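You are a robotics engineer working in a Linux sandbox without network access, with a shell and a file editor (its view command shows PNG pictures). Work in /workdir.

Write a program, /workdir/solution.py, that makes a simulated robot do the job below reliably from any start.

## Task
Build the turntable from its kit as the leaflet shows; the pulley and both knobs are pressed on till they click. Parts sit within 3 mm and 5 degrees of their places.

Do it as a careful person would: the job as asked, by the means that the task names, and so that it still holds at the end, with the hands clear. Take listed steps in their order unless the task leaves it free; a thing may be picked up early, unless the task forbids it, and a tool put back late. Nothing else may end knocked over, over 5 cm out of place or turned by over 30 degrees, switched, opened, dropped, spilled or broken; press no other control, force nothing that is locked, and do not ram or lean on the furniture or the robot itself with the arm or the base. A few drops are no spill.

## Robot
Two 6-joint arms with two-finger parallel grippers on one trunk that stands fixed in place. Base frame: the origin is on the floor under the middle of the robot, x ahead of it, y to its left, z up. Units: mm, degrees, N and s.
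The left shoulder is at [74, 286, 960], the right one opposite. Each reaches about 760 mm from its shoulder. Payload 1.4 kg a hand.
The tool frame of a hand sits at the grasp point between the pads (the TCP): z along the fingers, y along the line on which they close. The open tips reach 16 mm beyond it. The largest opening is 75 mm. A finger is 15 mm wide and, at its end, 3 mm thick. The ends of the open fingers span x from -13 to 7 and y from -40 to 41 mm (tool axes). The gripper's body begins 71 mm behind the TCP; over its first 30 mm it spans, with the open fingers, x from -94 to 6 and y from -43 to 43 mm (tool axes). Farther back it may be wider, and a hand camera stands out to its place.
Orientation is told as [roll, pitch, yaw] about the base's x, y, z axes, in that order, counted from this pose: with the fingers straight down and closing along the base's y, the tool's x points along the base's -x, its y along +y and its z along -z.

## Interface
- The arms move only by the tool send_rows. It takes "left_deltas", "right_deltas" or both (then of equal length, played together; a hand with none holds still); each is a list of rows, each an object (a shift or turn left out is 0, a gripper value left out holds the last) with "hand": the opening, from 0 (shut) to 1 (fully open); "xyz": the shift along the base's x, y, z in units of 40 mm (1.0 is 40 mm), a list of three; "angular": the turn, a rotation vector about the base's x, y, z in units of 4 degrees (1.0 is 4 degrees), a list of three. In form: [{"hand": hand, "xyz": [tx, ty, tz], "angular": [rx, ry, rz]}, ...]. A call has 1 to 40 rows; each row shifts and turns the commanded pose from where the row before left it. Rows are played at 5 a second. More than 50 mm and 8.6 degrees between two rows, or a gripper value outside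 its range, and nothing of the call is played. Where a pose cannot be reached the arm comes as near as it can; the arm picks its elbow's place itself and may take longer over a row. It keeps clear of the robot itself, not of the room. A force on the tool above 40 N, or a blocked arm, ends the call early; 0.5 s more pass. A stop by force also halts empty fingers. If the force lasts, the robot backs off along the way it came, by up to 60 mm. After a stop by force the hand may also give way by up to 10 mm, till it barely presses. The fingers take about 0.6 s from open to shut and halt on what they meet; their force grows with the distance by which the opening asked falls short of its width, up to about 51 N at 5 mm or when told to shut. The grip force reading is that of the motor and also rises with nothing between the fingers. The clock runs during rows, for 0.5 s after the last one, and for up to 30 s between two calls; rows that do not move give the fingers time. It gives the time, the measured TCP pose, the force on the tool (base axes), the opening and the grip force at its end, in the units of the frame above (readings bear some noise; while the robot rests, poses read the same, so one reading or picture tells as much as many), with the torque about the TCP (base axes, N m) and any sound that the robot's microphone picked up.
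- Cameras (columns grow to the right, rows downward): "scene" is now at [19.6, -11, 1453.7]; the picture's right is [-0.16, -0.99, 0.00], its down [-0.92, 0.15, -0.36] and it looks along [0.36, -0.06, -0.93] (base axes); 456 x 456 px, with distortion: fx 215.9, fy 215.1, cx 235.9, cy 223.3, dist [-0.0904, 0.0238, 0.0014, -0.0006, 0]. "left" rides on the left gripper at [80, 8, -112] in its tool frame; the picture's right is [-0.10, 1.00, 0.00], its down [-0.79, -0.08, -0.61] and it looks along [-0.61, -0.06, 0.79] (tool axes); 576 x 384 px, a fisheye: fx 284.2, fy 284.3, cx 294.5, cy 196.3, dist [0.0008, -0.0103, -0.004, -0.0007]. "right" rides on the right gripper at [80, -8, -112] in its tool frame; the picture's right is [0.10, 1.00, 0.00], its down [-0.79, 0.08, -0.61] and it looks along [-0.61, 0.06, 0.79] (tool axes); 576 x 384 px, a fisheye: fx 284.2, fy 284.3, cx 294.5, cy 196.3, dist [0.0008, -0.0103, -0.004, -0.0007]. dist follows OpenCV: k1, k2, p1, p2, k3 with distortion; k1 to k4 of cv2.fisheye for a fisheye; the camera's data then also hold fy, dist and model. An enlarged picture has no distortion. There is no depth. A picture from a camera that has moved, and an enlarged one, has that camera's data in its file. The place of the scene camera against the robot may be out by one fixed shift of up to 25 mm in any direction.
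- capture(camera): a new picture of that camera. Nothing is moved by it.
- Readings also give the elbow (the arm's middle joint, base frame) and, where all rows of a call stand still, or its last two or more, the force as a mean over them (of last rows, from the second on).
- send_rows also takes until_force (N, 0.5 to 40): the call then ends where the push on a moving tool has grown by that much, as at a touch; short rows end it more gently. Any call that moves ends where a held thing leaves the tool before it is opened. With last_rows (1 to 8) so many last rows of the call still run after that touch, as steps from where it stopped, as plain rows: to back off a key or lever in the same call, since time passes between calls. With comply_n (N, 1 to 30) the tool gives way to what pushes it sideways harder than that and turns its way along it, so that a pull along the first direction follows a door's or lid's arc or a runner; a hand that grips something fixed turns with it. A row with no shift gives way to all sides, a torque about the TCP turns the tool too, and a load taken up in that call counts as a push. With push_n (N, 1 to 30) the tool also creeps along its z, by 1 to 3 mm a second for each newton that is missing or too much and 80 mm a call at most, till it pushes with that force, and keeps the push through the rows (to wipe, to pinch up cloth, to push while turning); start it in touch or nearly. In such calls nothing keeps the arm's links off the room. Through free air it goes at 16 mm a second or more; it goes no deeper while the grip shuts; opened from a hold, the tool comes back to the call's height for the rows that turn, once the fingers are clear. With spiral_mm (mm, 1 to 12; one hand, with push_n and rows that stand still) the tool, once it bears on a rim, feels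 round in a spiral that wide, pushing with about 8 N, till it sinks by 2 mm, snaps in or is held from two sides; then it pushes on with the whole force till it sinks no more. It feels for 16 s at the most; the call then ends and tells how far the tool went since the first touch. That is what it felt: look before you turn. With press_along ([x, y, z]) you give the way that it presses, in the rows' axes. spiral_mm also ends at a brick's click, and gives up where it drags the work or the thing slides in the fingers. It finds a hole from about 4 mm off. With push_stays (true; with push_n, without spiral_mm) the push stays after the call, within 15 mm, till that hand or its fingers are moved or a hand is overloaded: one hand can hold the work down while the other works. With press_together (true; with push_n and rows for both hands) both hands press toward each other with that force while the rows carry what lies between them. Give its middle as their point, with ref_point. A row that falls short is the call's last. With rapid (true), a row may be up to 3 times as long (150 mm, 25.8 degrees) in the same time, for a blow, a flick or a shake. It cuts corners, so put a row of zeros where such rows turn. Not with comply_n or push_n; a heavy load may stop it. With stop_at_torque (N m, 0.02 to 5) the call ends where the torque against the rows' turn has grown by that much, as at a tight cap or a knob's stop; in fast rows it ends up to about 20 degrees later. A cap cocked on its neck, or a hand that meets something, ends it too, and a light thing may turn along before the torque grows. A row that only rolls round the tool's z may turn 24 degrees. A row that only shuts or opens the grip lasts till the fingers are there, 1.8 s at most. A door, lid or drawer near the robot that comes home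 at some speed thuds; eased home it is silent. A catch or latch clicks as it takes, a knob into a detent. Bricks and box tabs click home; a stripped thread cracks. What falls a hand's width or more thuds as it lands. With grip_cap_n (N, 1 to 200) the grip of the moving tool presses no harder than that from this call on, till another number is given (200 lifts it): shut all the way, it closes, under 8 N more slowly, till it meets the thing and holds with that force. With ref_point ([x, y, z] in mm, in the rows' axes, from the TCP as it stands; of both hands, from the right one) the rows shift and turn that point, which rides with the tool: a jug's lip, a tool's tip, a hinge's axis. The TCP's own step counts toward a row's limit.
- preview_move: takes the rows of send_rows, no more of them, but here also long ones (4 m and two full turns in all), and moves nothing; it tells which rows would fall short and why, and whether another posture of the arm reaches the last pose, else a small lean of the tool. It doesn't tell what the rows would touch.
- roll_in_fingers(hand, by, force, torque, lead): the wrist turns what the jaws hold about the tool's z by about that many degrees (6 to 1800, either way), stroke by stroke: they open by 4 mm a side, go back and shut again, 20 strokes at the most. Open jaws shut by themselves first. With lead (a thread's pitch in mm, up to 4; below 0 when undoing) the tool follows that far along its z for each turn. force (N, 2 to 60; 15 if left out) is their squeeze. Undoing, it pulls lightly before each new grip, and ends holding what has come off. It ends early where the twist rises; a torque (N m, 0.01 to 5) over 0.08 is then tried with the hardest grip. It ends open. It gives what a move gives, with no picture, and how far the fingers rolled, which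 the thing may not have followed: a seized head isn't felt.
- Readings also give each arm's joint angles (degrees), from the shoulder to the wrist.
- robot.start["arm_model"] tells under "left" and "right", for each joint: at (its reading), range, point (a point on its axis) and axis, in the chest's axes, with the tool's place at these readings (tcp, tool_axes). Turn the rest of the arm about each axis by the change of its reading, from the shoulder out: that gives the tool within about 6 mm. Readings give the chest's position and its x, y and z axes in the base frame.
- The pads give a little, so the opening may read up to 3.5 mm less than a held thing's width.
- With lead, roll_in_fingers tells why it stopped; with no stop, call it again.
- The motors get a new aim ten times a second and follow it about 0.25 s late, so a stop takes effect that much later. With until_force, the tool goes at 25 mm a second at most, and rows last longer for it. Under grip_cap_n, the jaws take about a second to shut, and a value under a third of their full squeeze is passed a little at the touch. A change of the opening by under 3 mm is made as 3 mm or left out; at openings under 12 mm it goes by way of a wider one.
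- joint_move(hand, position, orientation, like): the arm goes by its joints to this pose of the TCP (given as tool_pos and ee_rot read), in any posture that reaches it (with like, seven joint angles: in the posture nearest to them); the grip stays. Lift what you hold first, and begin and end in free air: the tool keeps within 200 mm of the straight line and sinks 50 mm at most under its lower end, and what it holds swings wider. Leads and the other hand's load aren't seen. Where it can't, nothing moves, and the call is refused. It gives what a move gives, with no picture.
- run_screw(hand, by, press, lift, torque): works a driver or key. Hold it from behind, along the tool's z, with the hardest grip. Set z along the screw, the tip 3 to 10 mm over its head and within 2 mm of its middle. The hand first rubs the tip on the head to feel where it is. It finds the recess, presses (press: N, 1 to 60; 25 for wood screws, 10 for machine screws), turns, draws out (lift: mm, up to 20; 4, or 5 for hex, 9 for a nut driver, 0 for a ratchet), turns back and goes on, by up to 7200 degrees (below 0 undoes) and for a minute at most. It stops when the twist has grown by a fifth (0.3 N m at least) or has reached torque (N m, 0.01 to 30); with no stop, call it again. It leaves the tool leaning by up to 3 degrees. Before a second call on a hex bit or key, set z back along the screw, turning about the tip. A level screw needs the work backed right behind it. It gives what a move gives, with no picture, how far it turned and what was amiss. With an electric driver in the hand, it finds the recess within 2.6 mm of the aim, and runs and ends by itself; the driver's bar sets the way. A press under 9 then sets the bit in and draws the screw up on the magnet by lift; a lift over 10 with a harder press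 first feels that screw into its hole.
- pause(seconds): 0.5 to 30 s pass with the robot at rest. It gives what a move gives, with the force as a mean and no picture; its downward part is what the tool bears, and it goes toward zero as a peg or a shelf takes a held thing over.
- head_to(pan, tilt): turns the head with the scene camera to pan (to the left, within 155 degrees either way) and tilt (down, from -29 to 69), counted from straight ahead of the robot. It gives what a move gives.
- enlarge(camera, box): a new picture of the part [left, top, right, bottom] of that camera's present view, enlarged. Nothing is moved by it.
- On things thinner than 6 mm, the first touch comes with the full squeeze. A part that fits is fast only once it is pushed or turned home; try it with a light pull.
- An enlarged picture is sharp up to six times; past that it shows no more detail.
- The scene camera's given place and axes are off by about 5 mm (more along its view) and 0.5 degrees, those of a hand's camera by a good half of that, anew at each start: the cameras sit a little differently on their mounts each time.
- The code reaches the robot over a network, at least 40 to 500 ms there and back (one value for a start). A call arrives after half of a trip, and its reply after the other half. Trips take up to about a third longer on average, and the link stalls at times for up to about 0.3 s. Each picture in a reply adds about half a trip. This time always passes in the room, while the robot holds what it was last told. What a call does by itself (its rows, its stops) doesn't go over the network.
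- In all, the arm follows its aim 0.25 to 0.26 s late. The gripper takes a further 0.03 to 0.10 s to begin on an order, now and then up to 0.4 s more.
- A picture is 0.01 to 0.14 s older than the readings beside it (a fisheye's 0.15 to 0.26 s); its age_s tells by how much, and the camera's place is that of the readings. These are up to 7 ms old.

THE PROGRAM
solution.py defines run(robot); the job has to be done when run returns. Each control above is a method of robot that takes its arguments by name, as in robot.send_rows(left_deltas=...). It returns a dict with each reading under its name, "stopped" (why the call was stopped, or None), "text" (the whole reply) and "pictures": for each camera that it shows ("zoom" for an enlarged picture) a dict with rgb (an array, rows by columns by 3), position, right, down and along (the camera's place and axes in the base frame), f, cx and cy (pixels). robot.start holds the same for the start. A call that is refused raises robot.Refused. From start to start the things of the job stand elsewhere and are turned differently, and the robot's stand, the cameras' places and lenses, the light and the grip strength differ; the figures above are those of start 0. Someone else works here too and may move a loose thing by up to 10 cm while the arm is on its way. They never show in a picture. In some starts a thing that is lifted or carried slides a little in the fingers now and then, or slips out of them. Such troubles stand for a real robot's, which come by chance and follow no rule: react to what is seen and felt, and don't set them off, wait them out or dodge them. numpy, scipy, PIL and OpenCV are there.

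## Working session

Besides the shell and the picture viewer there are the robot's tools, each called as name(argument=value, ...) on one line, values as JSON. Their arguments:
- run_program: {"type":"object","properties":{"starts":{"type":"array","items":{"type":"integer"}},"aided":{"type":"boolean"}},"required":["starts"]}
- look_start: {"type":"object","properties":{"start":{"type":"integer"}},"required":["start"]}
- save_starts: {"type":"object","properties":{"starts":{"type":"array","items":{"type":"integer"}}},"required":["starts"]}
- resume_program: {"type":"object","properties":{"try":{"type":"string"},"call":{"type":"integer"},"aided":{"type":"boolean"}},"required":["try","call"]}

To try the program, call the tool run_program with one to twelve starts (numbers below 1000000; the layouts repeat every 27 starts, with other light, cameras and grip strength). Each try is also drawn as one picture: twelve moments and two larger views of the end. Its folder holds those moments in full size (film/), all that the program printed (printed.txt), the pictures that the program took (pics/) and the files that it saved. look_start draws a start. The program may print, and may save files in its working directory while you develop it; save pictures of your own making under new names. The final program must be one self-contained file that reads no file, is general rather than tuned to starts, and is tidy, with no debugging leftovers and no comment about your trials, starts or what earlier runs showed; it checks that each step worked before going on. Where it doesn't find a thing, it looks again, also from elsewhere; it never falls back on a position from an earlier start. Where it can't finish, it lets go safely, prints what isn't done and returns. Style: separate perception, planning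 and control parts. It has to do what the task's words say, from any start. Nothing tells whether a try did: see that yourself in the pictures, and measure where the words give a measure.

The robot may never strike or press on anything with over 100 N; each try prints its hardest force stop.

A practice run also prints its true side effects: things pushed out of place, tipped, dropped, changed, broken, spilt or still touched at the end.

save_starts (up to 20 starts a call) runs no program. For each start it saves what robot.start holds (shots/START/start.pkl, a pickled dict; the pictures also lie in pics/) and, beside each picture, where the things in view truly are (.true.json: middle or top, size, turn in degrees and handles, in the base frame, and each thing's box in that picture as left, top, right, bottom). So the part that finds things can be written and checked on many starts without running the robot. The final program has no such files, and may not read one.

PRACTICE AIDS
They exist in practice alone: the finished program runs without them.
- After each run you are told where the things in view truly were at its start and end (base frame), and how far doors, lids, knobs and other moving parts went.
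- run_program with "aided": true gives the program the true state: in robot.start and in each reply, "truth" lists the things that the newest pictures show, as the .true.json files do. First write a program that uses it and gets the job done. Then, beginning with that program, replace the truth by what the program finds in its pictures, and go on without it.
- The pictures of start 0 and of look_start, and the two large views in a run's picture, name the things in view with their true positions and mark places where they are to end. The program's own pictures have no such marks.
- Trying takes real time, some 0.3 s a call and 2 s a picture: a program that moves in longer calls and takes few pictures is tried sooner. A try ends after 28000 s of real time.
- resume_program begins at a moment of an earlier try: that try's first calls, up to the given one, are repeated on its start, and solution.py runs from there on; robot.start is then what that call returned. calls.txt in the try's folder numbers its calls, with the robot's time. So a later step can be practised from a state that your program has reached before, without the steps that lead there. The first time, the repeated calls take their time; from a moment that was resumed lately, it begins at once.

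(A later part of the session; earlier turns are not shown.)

```bash
cd /workdir && wc -l src/*.py && cat src/g_find.py
```

```text
   124 src/a_geometry.py
   120 src/b_camera.py
   196 src/c_shapes.py
   127 src/d_kit.py
   177 src/e_fit.py
   208 src/f_arm.py
   318 src/g_find.py
   327 src/h_eyes.py
   394 src/i_plan.py
   144 src/j_control.py
   258 src/k_hand.py
   194 src/l_job.py
     4 src/z_run.py
  2591 total


# ============================================================================
# Perception: finding the board, the plinth and the parts
# ============================================================================

BOARD_HEIGHT = 759.0
SMALL = 30.0        # the radius up to which a part may come to rest any way up
LIKELY, VERY_LIKELY = 0.45, 0.57        # merits of a guess
TABLE_AREA = np.array([[-230.0, -495.0], [310.0, 495.0]])
FIXTURES = [Thing(BOARD, np.eye(4), "board"), Thing(HOLDERS, np.eye(4), "holders")]
BARE_TABLE = Thing(Shape([block((2000, 2000), TABLE_Z - 300, TABLE_Z, None)]), np.eye(4), "table")
TABLE = Thing(Shape([*BARE_TABLE.shape.solids, block(2 * BOARD_HALF, -300, 0, None)]), np.eye(4), "table and board")
BEYOND = Thing(Shape([block((400, 2000), TABLE_Z, 110, None, (490, 0))]), np.eye(4), "whatever stands further back")


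def find_board(view):
    """Set the view's pose in the world by the green board."""
    step = 5.0
    view.pose = view.told
    grid = lattice((-50, -1000), (1150, 1000), step, BOARD_HEIGHT)
    pixels = view.project(grid)
    red, green, blue = np.moveaxis(sample(view.tone, pixels), -1, 0)
    greenness = np.clip((green - red + 0.25) / 0.2, 0, 1) * (green > blue + 0.05) * view.holds(pixels)
    window = lattice((-350, -520), (350, 520), step)
    best = (-np.inf, None)
    for yaw in range(-15, 16, 3):
        out = (np.abs(window @ turn(Z, yaw))[..., :2] - BOARD_HALF).max(-1)
        kernel = ((out > -40) & (out < -6)).astype(np.float32) - ((out > -6) & (out < 25))
        merit = cv2.filter2D(greenness.astype(np.float32), -1, kernel, borderType=cv2.BORDER_CONSTANT)
        if merit.max() > best[0]:
            best = (merit.max(), pose(turn(Z, yaw), grid.reshape(-1, 3)[merit.argmax()]))
    view.pose = inverse(best[1]) @ view.told
    locate_camera([view], FIXTURES[:1], spread(6, 0.5, 12, 2), np.zeros(3), step=3, tries=4000)


def find_leaflet(view):
    """The leaflet that leans behind the board, by its white margin against the wood."""
    warmth = np.ascontiguousarray(view.tone[..., 0] - view.tone[..., 2])
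    margins = []
    for half, low in ((207, 4), (214, -6)):
        points = [(0, side * half, z) for side in (-1, 1) for z in range(10, 80, 10)]
        margins.append(apply(LEAFLET_LEAN, points + [(0, y, low) for y in range(-200, 201, 25)]))
    feet = lattice((BOARD_HALF[0], -250), (280, 250), 3, TABLE_Z + 2).reshape(-1, 3)
    best = (-np.inf, None)
    for yaw in np.arange(-7.5, 8, 1.5):
        inside, outside = (sample(warmth, view.project(feet[:, None] + m @ turn(Z, -yaw))) for m in margins)
        merit = np.clip(outside - inside, -0.3, 0.3).mean(1) - inside.mean(1)
        if merit.max() > best[0]:
            best = (merit.max(), pose(turn(Z, yaw), feet[merit.argmax()]))
    return Thing(LEAFLET, best[1], "leaflet")


def resting(shape, rotation, level=0.0):
    """The pose of a shape that is turned so, has its middle over the origin and touches that level."""
    middle = rotation @ shape.middle
    return pose(rotation, (-middle[0], -middle[1], level - (shape.skin @ rotation[2]).min()))


def standing_poses(kind):
    if kind == "plinth":
        return [pose(turn(Z, yaw)) for yaw in range(0, 180, 3)]
    yaws = {"platter": range(0, 90, 5), "rest": range(0, 180, 15), "tone arm": range(0, 360, 4)}.get(kind, [0])
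    return [resting(SHAPES[kind], turn(Z, yaw)) for yaw in yaws]


def any_poses(kind):
    """Poses in which a part stands, leans on the board's edge, lies or stands on its head."""
    poses = standing_poses(kind)
    if kind in ("platter", "mat"):
        return poses + [resting(SHAPES[kind], turn(Z, yaw) @ turn(Y, 8), TABLE_Z) for yaw in range(0, 360, 40)]
    if kind == "tone arm":
        tips = [turn(Y, roll) for roll in (-90, 60, 160)]
    elif kind == "rest":
        tips = [turn(X, 90), turn(Y, 90)]
    else:
        tips = [turn(Y, LYING_TILT.get(kind, 90))] + [turn(Y, 70 if kind == "spindle" else 95)] * (kind in LYING_TILT)
    rotations = [turn(Z, yaw) @ tip for tip in tips for yaw in range(0, 360, 18 if SHAPES[kind].radius < SMALL else 8)]
    poses += [resting(SHAPES[kind], rotation) for rotation in rotations]
    if SHAPES[kind].radius < SMALL:
        poses += [resting(SHAPES[kind], turn(Z, yaw) @ turn(Y, tilt), TABLE_Z)
                  for tilt in (20, 35) for yaw in range(0, 360, 45)]
        poses.append(resting(SHAPES[kind], turn(X, 180)))
    return poses


def pose_doubt(thing, shift, tilt):
    """How far a thing may be off; round things need no turn about their axis."""
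    return spread(shift, tilt, spin=tilt * (thing.name in SYMMETRY), axes=thing.pose[:3, :3])


def upended(thing):
    return thing.moved(turned_about(np.eye(4), turn(thing.pose[:3, 0], 180), thing.middle))


def righted(thing):
    return thing.moved(turned_about(np.eye(4), align(thing.pose[:3, 2], Z), thing.middle))


def gap_under(thing, supports):
    points = apply(thing.pose, thing.shape.skin)
    return float(min(support.distance(points).min() for support in supports))


def leans_on_nothing(thing):
    """Whether a thing is tilted though it isn't at the board's edge."""
    off_edge = abs((np.abs(thing.middle[:2]) - BOARD_HALF).max()) > min(thing.shape.radius, 30) + 6
    return off_edge and 0.5 < abs(thing.pose[2, 2]) < 0.97


def overlap(a, b):
    """How deep two things would stand in each other."""
    if norm(a.middle - b.middle) > a.shape.radius + b.shape.radius:
        return 0.0
    depths = [-second.distance(apply(first.pose, first.shape.core)).min() for first, second in ((a, b), (b, a))]
    return max(depths)


@cache
def look_of(shape, bearing):
    """Edge points and then face points of a shape from far off, the edges' tangents and the faces' colours."""
    eye = shape.middle + 900 * unit(bearing)
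    spacing = max(3.0, shape.radius / 16)
    points, tangents, _ = shape.edges(eye, spacing)
    apart = np.unique(np.floor(points / (0.8 * spacing)), axis=0, return_index=True)[1]
    inner, materials = shape.faces(eye, 16)
    return np.vstack([points[apart], inner]), tangents[apart], np.array([list(COLOURS).index(m) for m in materials])


class Search:
    """Looks for things all over a view whose pose is known."""

    def __init__(self, view, area=TABLE_AREA):
        self.view, self.area = view, area
        self.free = np.ones((view.height, view.width), np.uint8)
        self.screens, self._layers = [], {}
        xx, xy, yy = np.moveaxis(view.steps, -1, 0)
        self.edges = []
        for angle in np.arange(8) * np.pi / 8:
            c, s = np.float32([np.cos(angle), np.sin(angle)])
            across = xx * (c * c) + xy * (2 * c * s) + yy * (s * s)
            power = np.maximum(across - 4 * (xx + yy - across), 0)
            self.edges.append((255 * power / (power + 1.5)).astype(np.uint8))
        pixels = view.project(lattice(20 - BOARD_HALF, BOARD_HALF - 20, 10))
        board = sample(view.tone, pixels[view.holds(pixels)]) if view.holds(pixels).any() else view.tone[0]
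        greenness = board[:, 1] - board[:, 0]
        tone = view.tone - np.median(board[greenness > np.percentile(greenness, 90) - 0.1], 0)
        shades = (tone.mean(2), tone[..., 0] - tone[..., 1], tone[..., 1] - tone[..., 2])
        self.colours = {}
        for material, ranges in COLOURS.items():
            out = sum((np.clip(shade, *limits) - shade) ** 2 / np.float32(soft ** 2)
                      for shade, limits, soft in zip(shades, ranges, (0.3, 0.06, 0.08)))
            self.colours[material] = (255 * np.exp(-out)).astype(np.uint8)
        self.colours["brass"] = np.maximum(self.colours["brass"], self.colours["gleaming brass"])

    def explain(self, thing):
        """Leave the part of the picture that a known thing takes up out of further scans."""
        if thing.name == "leaflet":
            self.screens = [thing]
            thing = thing.moved(pose(None, 50 * (thing.pose @ LEAFLET_LEAN)[:3, 2]))
        for solid in thing.shape.solids:
            corners = self.view.project(apply(thing.pose @ solid.frame, Shape.rim_points(solid)))
            if not any(hole.half[0] > 30 for hole in solid.holes):
                hull = cv2.convexHull(np.rint(np.clip(corners, -9999, 9999)).astype(np.int32))
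                cv2.polylines(self.free, [hull], True, 0, 3)
                if solid.material not in ("wood", "cork"):
                    cv2.fillConvexPoly(self.free, hull, 0)
        self._layers = {}

    def layers(self, reach):
        """For each direction, how near an edge is, less what is common round there; then the colours."""
        if reach not in self._layers:
            disc = cv2.getStructuringElement(cv2.MORPH_ELLIPSE, (2 * reach + 1,) * 2)
            near = [cv2.blur(cv2.dilate(edge * self.free, disc), (reach | 1,) * 2) for edge in self.edges]
            near = [cv2.addWeighted(n, 1, cv2.blur(n, (12 * reach + 1,) * 2), -0.8, 0) for n in near]
            self._layers[reach] = np.array(near + [colour * self.free for colour in self.colours.values()])
        return self._layers[reach]

    def scan(self, shape, poses, count):
        """The places where the shape, shifted about in one of the poses, matches best."""
        view, found = self.view, []
        slack = max(1.8, 0.04 * shape.radius)
        size = min(50 * slack, 0.3 * view.eye[2])
        cell = np.float32(lattice((-size / 2,) * 2, (size / 2,) * 2, 1.1 * slack).reshape(-1, 3))
        busy = cv2.blur((np.max(self.edges, 0) > 200) * self.free * np.float32(1), (41, 41))
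        layers = self.layers(int(np.ceil(0.7 * slack * view.focal[0] / view.eye[2])))
        for centre in lattice(self.area[0] + size / 2, self.area[1] + size / 2, size).reshape(-1, 3):
            middles = view.project(centre + cell + apply(poses[0], shape.middle))
            shifts = cell[view.holds(middles) & ((sample(busy, middles) > 0.03) | (shape.radius > 120))]
            for screen in self.screens:
                shifts = shifts[~screen.hides(view.eye, centre + shifts, 0)]
            for where in poses if len(shifts) else ():
                where = shifted(where, centre)
                pixels, slopes, layer, weights = self._pattern(shape, where)
                column, row = (np.int32(np.clip(shifts[:, :2] @ slopes[..., k] + pixels[:, k], 0, limit - 1))
                               for k, limit in enumerate((view.width, view.height)))
                merits = layers.take((layer * view.height + row) * view.width + column) @ weights
                for _ in range(2):
                    best = merits.argmax()
                    found.append((merits[best], shifted(where, shifts[best])))
                    merits[np.abs(shifts - shifts[best]).max(1) < 8 * slack] = 0
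        kept = []
        for _, where in sorted(found, key=lambda entry: -entry[0])[:40 * count]:
            rivals = sum(norm(apply(where, shape.middle) - apply(k, shape.middle)) < 8 * slack for k in kept)
            if rivals <= count // 5:
                kept.append(where)
        return kept[:count]

    def _pattern(self, shape, where):
        """Points to look at, the layer to look in for each, and their weights."""
        bearing = np.rint(5 * unit((self.view.eye - where[:3, 3]) @ where[:3, :3] - shape.middle))
        points, tangents, colours = look_of(shape, tuple(bearing))
        points, count = apply(where, points), len(tangents)
        pixels, *nudged = self.view.project(points + np.array([[0 * X], [X], [Y], [Z]]))
        slopes = np.array(nudged) - pixels
        runs = np.einsum("na,ank->nk", tangents @ where[:3, :3].T, slopes[:, :count])
        layer = np.concatenate([np.rint(np.arctan2(runs[:, 0], -runs[:, 1]) * 8 / np.pi) % 8, colours + 8])
        weights = np.where(layer < 8, 0.75 / count, 0.25 / len(colours))
        return np.float32(pixels + 0.5), np.float32(slopes[:2]), np.int32(layer), np.float32(weights)

    def likeness(self, thing, others):
        """How well the colours in the picture suit the thing, from 0 to 1."""
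        points, materials = thing.shape.faces(apply(inverse(thing.pose), self.view.eye), 120)
        points, materials = apply(thing.pose, points), np.array(materials)
        shown = ~np.any([other.hides(self.view.eye, points, 0) for other in others], 0)
        kinds, counts = np.unique(materials[shown], return_counts=True)
        shares = [sample(self.colours[kind], self.view.project(points[shown & (materials == kind)])).mean()
                  / (130 if kind in MIRRORING else 200) for kind in kinds]
        return np.minimum(shares, 1) @ np.sqrt(counts) / max(np.sqrt(counts).sum(), 1)

    def land(self, thing, supports):
        """Move a thing along the line of sight till it touches one of the supports."""
        ray = unit(thing.middle - self.view.eye)
        thing = thing.moved(pose(None, ray * (110 - thing.middle[2]) / ray[2]))
        for _ in range(12):
            thing = thing.moved(pose(None, ray * gap_under(thing, supports)))
        return thing

    def weigh(self, thing, known, refuted=()):
        """Fit a guess closely, on whatever may bear it; returns its merit and the thing.

        The merit is less where such a guess has failed before.
        """
        supports = [BARE_TABLE, TABLE] + [k for k in known if k.name in ("plinth", "mat", "platter")]
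        best, last = (0.0, thing), np.inf
        for some in (supports[1:], supports[1:2], supports[:1]):
            landed = self.land(thing, some)
            foot = np.array([*landed.middle[:2], landed.bottom])
            balanced = len(some) == 1 or min(support.distance(foot) for support in some) < 3
            if balanced and landed.bottom < last - 2 and gap_under(landed, supports) > -4:
                best, last = best_of([best, self._settle(landed, known, some)]), landed.bottom
        merit, thing = best
        failures = sum(wrong.name == thing.name and norm(wrong.middle - thing.middle) < 15 for wrong in refuted)
        return merit - 0.12 * failures, thing

    def weigh_all_ways(self, thing, known, refuted=()):
        """The best of the ways in which a part may rest where this one is seen."""
        shape, ways = thing.shape, [thing, upended(thing)]
        if shape.radius < SMALL:
            ways += [Thing(shape, shifted(where, thing.middle - apply(where, shape.middle)), thing.name)
                     for where in any_poses(thing.name)]
        return best_of(self.weigh(way, known, refuted) for way in ways)

    def _settle(self, thing, known, supports):
        for shift, tilt in ((1.5, 100 / thing.shape.radius), (0.7, 50 / thing.shape.radius)):
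            thing = self.land(thing, supports)
            doubt = pose_doubt(thing, shift * max(1, thing.shape.radius / 50), tilt)
            doubt = across(doubt, unit(thing.middle - self.view.eye))
            fit = Fit([self.view], [thing], doubt, known, tries=500, step=2.5)
            thing = thing.moved(fit.motion)
        in_view = self.view.holds(self.view.project(apply(thing.pose, thing.shape.skin))).mean()
        on_table = np.all((thing.middle[:2] > TABLE_AREA[0]) & (thing.middle[:2] < TABLE_AREA[1]))
        if on_table * in_view * fit.count < max(15, 0.4 * len(Outline(self.view, [thing], step=2.5).points)):
            return 0.0, thing
        own = sample(self.free, fit.outlines[0].pixels).mean()
        usual = 0.92 + 0.08 * thing.pose[2, 2] - 0.15 * leans_on_nothing(thing)
        return fit.score * usual * min(1, 0.5 + 0.7 * own) * (0.45 + 0.55 * self.likeness(thing, known)), thing

    def plinth(self, last=None, fitted=()):
        """The plinth. Parts that were fitted to it where it last stood hide too much of it to tell its front."""
        deck = Shape([block(DECK_SIZE, 10, DECK_Z, "wood", rims=TOP)])
        guesses = [shifted(where @ pose(turn(Z, yaw)), shift * X)
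                   for where, yaw, shift in product(self.scan(deck, standing_poses("plinth"), 2), (0, 180), (0, 16))]
        if fitted:
            guesses = [where for where in guesses if angle_of(where @ inverse(last.pose)) < 90]
        best = (0.45, None)
        for where in guesses + ([last.pose] if last else []):
            thing = Thing(PLINTH, where, "plinth")
            for doubt in (spread(6, 0, 0, 1.5), spread(2, 0, 0, 0.7)):
                covers = [part.moved(thing.pose @ inverse(last.pose)) for part in fitted]
                fit = Fit([self.view], [thing], doubt, covers, tries=1000, step=2.5)
                thing = thing.moved(fit.motion)
            best = best_of([best, (fit.score, thing)])
        print("   plinth", round(best[0], 2))  # DEV
        return best[1]

    def parts(self, kinds, known, guesses, refuted, least=LIKELY):
        """As many as can be found of the listed parts, standing ones first; the guesses get some credit."""
        known, wanted, found = list(known), list(kinds), []
        weighed = [(merit + 0.05, thing) for merit, thing in (self.weigh(guess, known, refuted) for guess in guesses)]
        for poses, count, enough in ((standing_poses, 3, 0.62), (any_poses, 12, least)):
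            for thing in known[1:]:
                self.explain(thing)
            for kind in sorted(set(wanted)):
                places = self.scan(SHAPES[kind], poses(kind), count + wanted.count(kind) - 1)
                ways = [self.weigh(Thing(SHAPES[kind], where, kind), known, refuted) for where in places]
                if ways and poses is any_poses:
                    ways.append(self.weigh_all_ways(best_of(ways)[1], known, refuted))
                weighed += ways
            self.weighed = weighed  # DEV
            for merit, thing in sorted(weighed, key=lambda entry: -entry[0] - 0.001 * entry[1].shape.radius):
                if merit > enough and thing.name in wanted and all(overlap(thing, k) < 2.5 for k in known[2:]):
                    wanted.remove(thing.name)
                    thing.merit = merit  # DEV
                    thing.seen_from = self.view.eye
                    known.append(thing)
                    found.append(thing)
        return found
```

```bash
cd /workdir && cat src/h_eyes.py
```

```text
# ============================================================================
# Perception: the robot's cameras, and what is known of the bench
# ============================================================================

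MADE_OUT = 0.4      # the least share of a part's edges that a close-up has to bear out
LOCATED = 0.27      # the same for the edges by which a hand finds its place
PITCH_BLACK = 3.4   # a tone
GRAZING = 0.4       # a ray that falls by less than this share tells little by where it meets a level top


class Bench:
    """What is known of the things on the table."""

    def __init__(self):
        self.plinth = self.leaflet = self.trunk = None
        self.loose, self.refuted, self.lost = [], [], []
        self.fitted = {}

    def things(self, but=None):
        return [t for t in (*FIXTURES, self.leaflet, self.plinth, *self.fitted.values(), *self.loose) if t is not but]

    def obstacles(self, but=None):
        return [TABLE, BEYOND, self.trunk] + self.things(but)[1:]

    def host(self, seat):
        return self.plinth if seat.host == "plinth" else self.fitted[seat.host]

    def place_of(self, seat, host=None):
        point = apply((host or self.host(seat)).pose, (*seat.at, 0))
        return pose(self.plinth.pose[:3, :3], (*point[:2], seat.home))

    def missing(self):
        """The kinds of the parts that are still to be fitted and whose places aren't known."""
        kinds = [seat.kind for seat in BUILD_ORDER if seat.label not in self.fitted]
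        for part in self.loose:
            kinds.remove(part.name)
        return kinds

    def hidden_share(self, part, eye):
        """How much of a part lies behind other things."""
        points = apply(part.pose, part.shape.hull)
        return np.any([thing.hides(eye, points, -0.3) for thing in self.things(part)[1:]], 0).mean()

    def refute(self, part):
        """Give up a guess, unless a close look has borne it out before."""
        if not part.confirmed:
            self.loose.remove(part)
            self.refuted.append(part)

    def move_plinth(self, plinth):
        for part in self.fitted.values():
            part.pose = plinth.pose @ inverse(self.plinth.pose) @ part.pose
        self.plinth = plinth


class SceneCamera:
    """Takes stock of the whole table."""

    TILE = 0.36     # the side of an enlarged picture, as a share of the focal length

    def __init__(self, robot, bench):
        self.robot, self.bench = robot, bench
        self.base = None        # the robot's base frame in the world

    def picture(self, pan):
        """A sharp view of the table with its pose in the world, or None where the board isn't found."""
        self.robot.head_to(pan=pan, tilt=69)
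        wide = View(self.robot.capture(camera="scene")["pictures"]["scene"])
        find_board(wide)
        view = stitch([View(self.robot.enlarge(camera="scene", box=box)["pictures"]["zoom"])
                       for box in self._boxes(wide)])
        view.pose = wide.pose
        for _ in range(4):
            if locate_camera([view], FIXTURES, spread(4, 0.5, 10), np.zeros(3), step=10, tries=6000).score > 0.55:
                break
        fit = locate_camera([view], FIXTURES, spread(2, 0.3), np.zeros(3), step=6)
        return view if fit.score > 0.3 else None

    def _boxes(self, wide):
        corners = [(x, y, z) for x in TABLE_AREA[:, 0] for y in 1.04 * TABLE_AREA[:, 1] for z in (TABLE_Z, 40)]
        local = apply(inverse(wide.pose), corners)
        flat = local[:, :2] / local[:, 2:]
        low, high, half = flat.min(0), flat.max(0), self.TILE / 2
        counts = np.ceil((high - low) / (0.96 * self.TILE)).astype(int)
        for y, x in product(*(np.linspace(low[k] + half, high[k] - half, counts[k]) for k in (1, 0))):
            sides = wide.pixels_of(np.array([(x - half, y, 1), (x, y - half, 1), (x + half, y, 1), (x, y + half, 1)]))
            yield np.clip(sides[range(4), [0, 1, 0, 1]], 0, (wide.width, wide.height) * 2).tolist()

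    def survey(self, pan=0):
        """Find the plinth and the loose parts anew; returns whether the plinth was found."""
        bench, view = self.bench, self.picture(pan)
        search = view and Search(view)
        plinth = search and search.plinth(bench.plinth, bench.fitted.values())
        if not plinth:
            return False
        seen = view.pose @ inverse(view.told)
        upright = turn(Z, yaw_of(seen))
        self.base = pose(upright, -upright @ (*inverse(seen)[:2, 3], BOARD_HEIGHT))
        self.eye = view.eye
        self.view = view  # DEV
        bench.move_plinth(plinth)
        bench.leaflet = find_leaflet(view)
        before, bench.loose = bench.loose, []
        in_holder = Thing(SHAPES["rest"], pose(turn(Z, 90), (*REST_HOLDER, 0)), "rest")
        bench.loose = search.parts(bench.missing(), bench.things(), before + [in_holder], bench.refuted)
        bench.lost = [part for part in before if all(norm(part.middle - found.middle) > 15 for found in bench.loose)]
        return True


class HandCamera:
    """Finds where a hand truly is, and measures parts from close by."""

    def __init__(self, robot, arm, bench):
        self.robot, self.arm, self.bench = robot, arm, bench
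        self.mount = inverse(arm.read) @ View(robot.start["pictures"][arm.side]).told
        self.wide = None

    def calibrate(self, doubt):
        """Find how the camera sits on the hand, by the open fingers."""
        self._capture()
        views = [self.wide, self.close_up(apply(self.arm.hand, (0, 0, -5)), 55)]
        for view in views:
            view.pose, view.covered = self.mount, None
        fingers = Thing(finger_edges(self.arm.gap), np.eye(4), "fingers")
        if locate_camera(views, [fingers], spread(doubt, 0.2), np.array([5, 0, 14]), step=1.5, tries=4000).score > 0.5:
            self.mount = self.wide.pose

    def locate(self, tries=1500, boldness=3.5):
        """Correct the arm's model by the board and the plinth; returns how well they fit the picture."""
        arm, bench = self.arm, self.bench
        landmarks = [*FIXTURES, bench.plinth, *(part for part in bench.fitted.values() if part.name != "tone arm")]
        self._capture()
        others = [thing for thing in bench.things() if thing not in landmarks]
        doubt, pivot = arm.model.doubt(arm.posture), arm.hand[:3, 3]
        fit = Fit([self.wide], landmarks, 1.3 * doubt, others, pivot, tries=tries, step=4)
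        bold = Fit([self.wide], landmarks, boldness * doubt, others, pivot, tries=12000, step=4)
        if bold.score > fit.score + 0.03:
            fit = bold
        self.before = arm.hand  # DEV
        if fit.score >= LOCATED:
            variance = 2 * fit.error + np.diag([0.1, 0.1, 0.1, 0.02, 0.02, 0.02]) ** 2
            arm.model.learn(arm.posture, inverse(fit.motion) @ arm.hand, variance)
        self._place(self.wide)
        return fit.score

    def close_up(self, point, radius):
        """An enlarged view of what lies within the radius of a point."""
        wide = self.wide
        half = np.clip(wide.focal[0] * np.arctan(radius / norm(point - wide.eye)), 48, 150)
        middle = np.clip(wide.project(point), half, (wide.width - half, wide.height - half))
        box = np.concatenate([middle - half, middle + half]).tolist()
        return self._place(View(self.robot.enlarge(camera=self.arm.side, box=box)["pictures"]["zoom"]))

    def search(self, spot, radius, least):
        """Look for the missing parts round a spot, and take in guesses from that merit on."""
        bench, area = self.bench, spot[:2] + np.array([[-radius], [radius]])
        search = Search(self.close_up(spot, radius + 15), area)
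        bench.loose += search.parts(bench.missing(), bench.things(), (), bench.refuted, least)

    def inspect(self, part):
        """Make sure of a loose part whose pose is roughly known, and correct it; returns whether it is there."""
        views, others = self._views_of(part, 22), self.bench.things(part)
        guesses = [righted(part)] if part.pose[2, 2] > 0.99 else [righted(part), part]
        depth = np.concatenate([6 * unit(part.middle - part.seen_from), np.zeros(3)])
        fits = [refit(views, guess, np.column_stack([pose_doubt(guess, 2, 100 / part.shape.radius), depth]), others,
                      tries=3000) for guess in guesses]
        score, found = best_of(fits)
        if len(views) == 1 and (score < 0.6 or found.pose[2, 2] < 0.99):
            guess = Search(views[0]).weigh_all_ways(found if score > 0.3 else part, others)[1]
            fits += [refit(views, guess, pose_doubt(guess, shift, 40 / part.shape.radius), others, tries=3000)
                     for shift in (1, 3)]
        score, found = best_of((score - 0.1 * leans_on_nothing(found), found) for score, found in fits)
        if score < 0.35:
            return False
        part.pose = found.pose
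        part.confirmed = self.track(part, views) and not mistaken(views[-1], part, others)
        return part.confirmed

    def track(self, part, views=None):
        """Follow up a loose part whose pose is nearly known; returns whether it is there."""
        views, others = views or self._views_of(part, 12), self.bench.things(part)
        score, found = refit(views, part, pose_doubt(part, 1, 30 / part.shape.radius), others)
        ray = unit(found.middle - self.wide.eye)
        at_rest = settled(found, ray)
        if at_rest:
            doubt = pose_doubt(at_rest, 0.6, 0.5)
            if ray[2] < -GRAZING:
                doubt[2] = 0
            if at_rest.pose[2, 2] > 0.999:
                doubt[3:5] = 0
            rest_score, at_rest = refit(views, at_rest, doubt, others)
            credit = 0.08 + 0.03 * max(0, at_rest.bottom - found.bottom - 2) + 0.1 * self.is_hidden(part)
            if rest_score + credit > score:
                score, found = rest_score, at_rest
        if score > MADE_OUT:
            part.pose = found.pose
        return score > MADE_OUT

    def is_hidden(self, part):
        return self.bench.hidden_share(part, self.wide.eye) > 0.65

    def measure_held(self):
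        """Find how the held part sits in the fingers; returns whether it was made out."""
        arm, part = self.arm, self.arm.part
        views = self._views_of(part, 8)
        score, found = self._fit_held(views, np.zeros(3), 1)
        swivels = [angle * arm.hand[:3, 1] for angle in (0, 15, -15, 30, -30)]
        if part.name == "tone arm":
            swivels[1:1] = [angle * part.pose[:3, 2] for angle in (16, -16)]
        for swivel in swivels:
            slid = self._fit_held(views, swivel, 5)
            if slid[0] > score + 0.04:
                score, found = slid
            if score > 0.55:
                break
        self.score = score  # DEV
        if score > MADE_OUT:
            part.pose, arm.held = found.pose, inverse(arm.hand) @ found.pose
        return score > MADE_OUT

    def _fit_held(self, views, swivel, looseness):
        """Depth is hard to see, so a slide along the line of sight counts only as far as one across it shows."""
        arm, part = self.arm, self.arm.part
        pivot, closing, others = apply(arm.hand, PINCH), arm.hand[:3, 1], self.bench.things(part)
        doubt = np.kron(np.eye(2), arm.hand[:3, :3]) * (0.6, 0.4, 0.6, 0.6, 1.2, 0.6)

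        def slide_of(thing):
            return apply(thing.pose @ inverse(arm.gripped), PINCH) - pivot

        guess = part.moved(twist(np.concatenate([-(slide_of(part) @ closing) * closing, swivel]), pivot))
        spin = np.concatenate([np.zeros(3), 1.4 * (looseness - 1) * (part.name == "tone arm") * part.pose[:3, 2]])
        squaring = np.concatenate([np.zeros(3), np.degrees(arm.gripped[1, 2]) * np.cross(closing, part.pose[:3, 2])])
        loose = np.column_stack([doubt * ((looseness, 1) * 3), spin, squaring])
        score, found = refit(views, guess, loose, others, pivot=pivot, tries=800 * looseness)
        slide, ray = slide_of(found), unit(pivot - self.wide.eye)
        limit = 0.5 + 1.6 * norm(np.cross(slide, ray))
        excess = (slide @ ray - np.clip(slide @ ray, -limit, limit)) * ray
        if excess.any():
            fit = refit(views, found.moved(pose(None, -excess)), across(doubt, ray), others, pivot=pivot, tries=500)
            if fit[0] > score - 0.15:
                return fit
        return score, found

    def find_seat(self, seat):
        """The pose that a part has in its seat, by the pin or hole as it now stands; None if that isn't there."""
        host = self.bench.host(seat)
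        point = self.bench.place_of(seat)[:3, 3] + (seat.entry - seat.home - 4) * Z
        views = [self.close_up(point, 28)]
        score, found = refit(views, host, spread(0.7, 0, 0.4), self.bench.things(host), pivot=point)
        if score > MADE_OUT:
            return self.bench.place_of(seat, found)
        plinth = self.bench.plinth
        support = Outline(self.wide, [plinth], self.bench.things(plinth), 4).support()
        return self.bench.place_of(seat) if support.sum() >= 0.25 * len(support) else None

    def height_over(self, seat):
        """How far the held part is above its seat, whose host may have risen with it; infinite if that isn't seen."""
        self._capture()
        part, host, home = self.arm.part, self.bench.host(seat), self.bench.place_of(seat)
        views, point = [self.wide, self.close_up(part.pose[:3, 3], 35)], home[:3, 3]
        guesses = [host.moved(pose(None, share * (part.pose - home)[:3, 3])) for share in (0, 0.5, 1)]
        score, found = best_of(refit(views, guess, spread(1, 0.7, 1.5), self.bench.things(host), pivot=point,
                                     tries=4000) for guess in guesses)
        return (part.pose - found.pose @ inverse(host.pose) @ home)[2, 3] if score > LOCATED else np.inf

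    def measure_fitted(self, part):
        """How well a part that has been let go in its seat is made out, and the part as it is seen."""
        doubt = spread(1.2, 30 / part.shape.radius, 2.5, 0.7 * (part.name in SYMMETRY))
        return refit(self._views_of(part, 8), part, doubt, self.bench.things(part), tries=4000)

    def _views_of(self, part, margin):
        if part.shape.radius > 60:
            return [self.wide, self.close_up(apply(part.pose, 8 * Z), 35 + margin)]
        return [self.close_up(part.middle, part.shape.radius + margin)]

    def _capture(self):
        self.wide = self._place(View(self.robot.capture(camera=self.arm.side)["pictures"][self.arm.side]))

    def _place(self, view):
        arm, gap = self.arm, self.arm.gap
        if arm.part:
            arm.part.pose = arm.hand @ arm.held
        view.pose = arm.hand @ self.mount
        view.covered = lambda seen, points: fingers_hide(gap, self.mount[:3, 3],
                                                         apply(self.mount @ inverse(seen.pose), points))
        return view


def refit(views, thing, doubt, others, **options):
    """How well a thing fits the views at its best pose nearby, and the thing there.

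    Edges that would run through pitch-black parts of a picture count less against it.
    """
    others = [other for other in others if other.shape is not BOARD or thing.bottom < -4]
    fit = Fit(views, [thing], doubt, others, slack=1.5, **options)
    if not fit.score:
        return 0.0, thing
    lit = np.concatenate([sample(o.view.tone, o.pixels).max(1) > PITCH_BLACK for o in fit.outlines if len(o.pixels)])
    return fit.support.sum() / max(np.maximum(fit.support, 0.35 + 0.65 * lit).sum(), 30), thing.moved(fit.motion)


def mistaken(view, part, others):
    """Whether a part of another kind suits the view clearly better, by its edges and colours."""
    search, merits = Search(view), {}
    for kind in LOOK_ALIKE if part.name in LOOK_ALIKE else ():
        guess = Thing(SHAPES[kind], part.pose, kind)
        merits[kind] = search.weigh(guess.moved(pose(None, part.middle - guess.middle)), others, ())[0]
    mistaken.scores = merits  # DEV
    return any(merit > max(merits[part.name] + 0.1, 0.45) for merit in merits.values())


def settled(thing, ray):
    """The thing at rest on the table, the board or the plinth if it nearly is so, else None.

    It is moved there along the ray by which it is seen, unless that only grazes the top.
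    """
    if angle_between(thing.pose[:3, 2], Z) < 8:
        thing = righted(thing)
    points = apply(thing.pose, thing.shape.skin)
    foot = points[points[:, 2] < thing.bottom + 0.5].mean(0)
    levels = (0, DECK_Z) if (np.abs(foot[:2]) < BOARD_HALF).all() else (TABLE_Z, DECK_Z)
    rise = min((level - thing.bottom for level in levels), key=abs)
    if not -6 < rise < 12:
        return None
    return thing.moved(pose(None, rise * ray / ray[2])) if ray[2] < -GRAZING else thing
```

```bash
cd /workdir && cat src/l_job.py | head -420
```

```text
# ============================================================================
# The job
# ============================================================================

MISHAPS = (Setback, ValueError, IndexError, cv2.error)      # a senseless picture can also upset the arithmetic


class Builder:
    """Builds the turntable step by step, as the leaflet shows."""

    TRIES = 14          # for each part, counting stops on the way
    SEARCH_RADIUS = 85

    def __init__(self, robot):
        self.robot, self.bench = Link(robot), Bench()
        self.scene = SceneCamera(self.robot, self.bench)
        self.hands = {side: Hand(self.robot, side, self.bench) for side in ARM_ROOTS}
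        self.router = None
        self.in_doubt = True    # whether things may have moved unseen
        self.failed = []        # the legs that didn't work for the part in hand

    def build(self):
        """Fit the parts in their order, as far as that works, and get the hands clear."""
        for seat in BUILD_ORDER:
            if not self.fit(seat):
                break
            print(f"{seat.label}: fitted")
        for _ in range(3):
            try:
                self.clear_hands()
                break
            except MISHAPS as setback:
                print(setback)
        left = [seat.label for seat in BUILD_ORDER if seat.label not in self.bench.fitted]
        print("Not done: " + ", ".join(left) if left else "The turntable is built.")

    def fit(self, seat):
        spots, self.bench.refuted, self.failed = self.spots(), [], []
        for _ in range(self.TRIES):
            try:
                if self.in_doubt or not self.loose(seat):
                    self.take_stock()
                    self.in_doubt = False
                if not (self.loose(seat) or self.search(seat, spots)):
                    print(f"{seat.label}: can't be found")
                    break
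                if self.deliver(seat, *self.take(seat)):
                    return True
            except MISHAPS as setback:
                print(f"{seat.label}: {setback}")
                self.in_doubt = True
        return False

    def loose(self, seat):
        return [part for part in self.bench.loose if part.name == seat.kind]

    def use(self, side):
        """That hand, with the other one out of its way."""
        for other in set(self.hands) - {side}:
            self.hands[other].park()
        return self.hands[side]

    def clear_hands(self):
        """Put down what is held, and take both arms aside."""
        for hand in self.hands.values():
            if hand.arm.part:
                self.put_down(hand)
            if self.bench.trunk:
                hand.withdraw()
            hand.park()

    def put_down(self, hand):
        """Set the held part down at a stop, else where it came from, else where it is."""
        arm = hand.arm
        for where in (self.router.next_place(arm.side, arm.held, arm.width, np.inf)[0], hand.former_place()):
            if arm.holds_well and where is not None:
                try:
                    hand.withdraw()
                    hand.carry(shifted(where, HOVER * Z))
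                    hand.set_down(where)
                except MISHAPS as setback:
                    print(setback)
        if arm.part:
            hand.set_down_here()

    def take_stock(self):
        """Look over the whole table; where needed, also tie the arms to what is seen."""
        self.clear_hands()
        if not any(self.scene.survey(pan) for pan in (0, 12, -12)):
            raise Setback("the plinth can't be found")
        if not self.bench.trunk:
            self.bench.trunk = Thing(TRUNK, self.scene.base @ pose(None, self.robot.start["chest position"]), "trunk")
        adrift = {side: hand for side, hand in self.hands.items() if not hand.calibrated}
        for hand in adrift.values():
            hand.model.base = self.scene.base
        for side, hand in adrift.items():
            self.use(side).calibrate()
            self.bench.trunk.pose[:2, 3] += (hand.model.root - apply(self.bench.trunk.pose, ARM_ROOTS[side]))[:2] / 2

    def spots(self):
        """Places to look at, and the merit asked of a find: twice over the table, then with an open mind."""
        for least in (VERY_LIKELY, LIKELY):
            yield from ((spot, least) for spot in spots_to_search(self.bench, self.scene.eye, self.SEARCH_RADIUS))
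            self.bench.refuted = []

    def search(self, seat, spots):
        """Look at one spot after the other with the hands' cameras; returns whether a part for the seat turned up."""
        last_seen = [(part.middle * (1, 1, 0), LIKELY) for part in self.bench.lost if part.name == seat.kind]
        for spot, least in chain(last_seen, spots):
            ways = {side: lookout(hand.model, hand.camera.mount, spot, self.bench.obstacles())
                    for side, hand in self.hands.items()}
            side = min(ways, key=lambda name: ways[name][0])
            if np.isfinite(ways[side][0]):
                hand = self.use(side)
                hand.travel(ways[side][1])
                hand.camera.locate(4000)
                hand.camera.search(spot, self.SEARCH_RADIUS, least)
            if self.loose(seat):
                return True
        return False

    def take(self, seat):
        """Pick up the part that is easiest to bring to the seat; returns the hand that holds it, and its leg."""
        models = {side: hand.model for side, hand in self.hands.items()}
        routers = {part: Router(seat.kind, self.bench.place_of(seat), seat.entry - seat.home + HOVER, models,
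                                self.bench.obstacles(part), self.failed) for part in self.loose(seat)}

        def plan(choices, inertia):
            hands = {side: each.arm.hand for side, each in self.hands.items()}
            ways = [(choice, routers[choice].first_leg(choice, hands, inertia)) for choice in choices]
            choice, way = min(ways, key=lambda entry: entry[1].cost)
            if np.isinf(way.cost):
                self.bench.refute(choice)
                raise Setback(f"the {choice.name} can't be gripped where it seems to be")
            choice.pose = way.part
            return choice, way

        part, leg = plan(routers, 0.6)
        self.router = routers[part]
        try:
            for inertia in (1.5, 5, 15):
                hand = self.use(leg.side)
                if not hand.approach(part, leg):
                    self.bench.refute(part)
                    raise Setback(f"the {part.name} isn't where it was seen")
                leg = plan([part], inertia)[1]
                if hand.arm.side == leg.side and angle_of(leg.part @ leg.grip @ inverse(hand.arm.hand)) < 25:
                    break
            self.use(leg.side).pick(part, leg)
        except Setback:
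            if part in self.bench.loose:
                self.failed.append(leg)
            raise
        return self.hands[leg.side], leg

    def deliver(self, seat, hand, leg):
        """Take the held part to its seat or to a stop on the way; returns whether it is fitted."""
        arm, part = hand.arm, hand.arm.part
        for beyond in (0, 1.3, 0, 2.6, -1.5):
            held = arm.held
            where, at_seat = self.router.next_place(arm.side, held, arm.width, leg.flaw)
            where = hand.former_place() if where is None else where
            hand.carry(shifted(where, (HOVER + at_seat * (seat.entry - seat.home)) * Z))
            if arm.has_slid(held):
                continue
            if not at_seat:
                if not hand.set_down(where):
                    raise Setback(f"the {part.name} isn't where it was set down")
                return False
            try:
                if hand.insert(seat, where, beyond):
                    return self.accept(seat, hand, part, where)
            except Slip as slip:
                print(f"{seat.label}: {slip}")
                return self.accept(seat, hand, part, where)
        self.failed.append(leg)
        raise Setback(f"the {seat.label} doesn't go home")

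    def accept(self, seat, hand, part, where):
        """Let go of a part at its seat and look at it; returns whether it is fitted."""
        brought_home = hand.arm.holds_well
        hand.release(part)
        sits = hand.check_fit(part, where, 5 if brought_home else 2.5)
        if seat.clicks:
            sits, self.in_doubt = brought_home or self.robot.clicked, not self.robot.clicked
        if not (brought_home if sits is None else sits):
            print(f"{seat.label}: doesn't sit right")
            return False
        part.pose = where
        self.bench.loose.remove(part)
        self.bench.fitted[seat.label] = part
        return True
```

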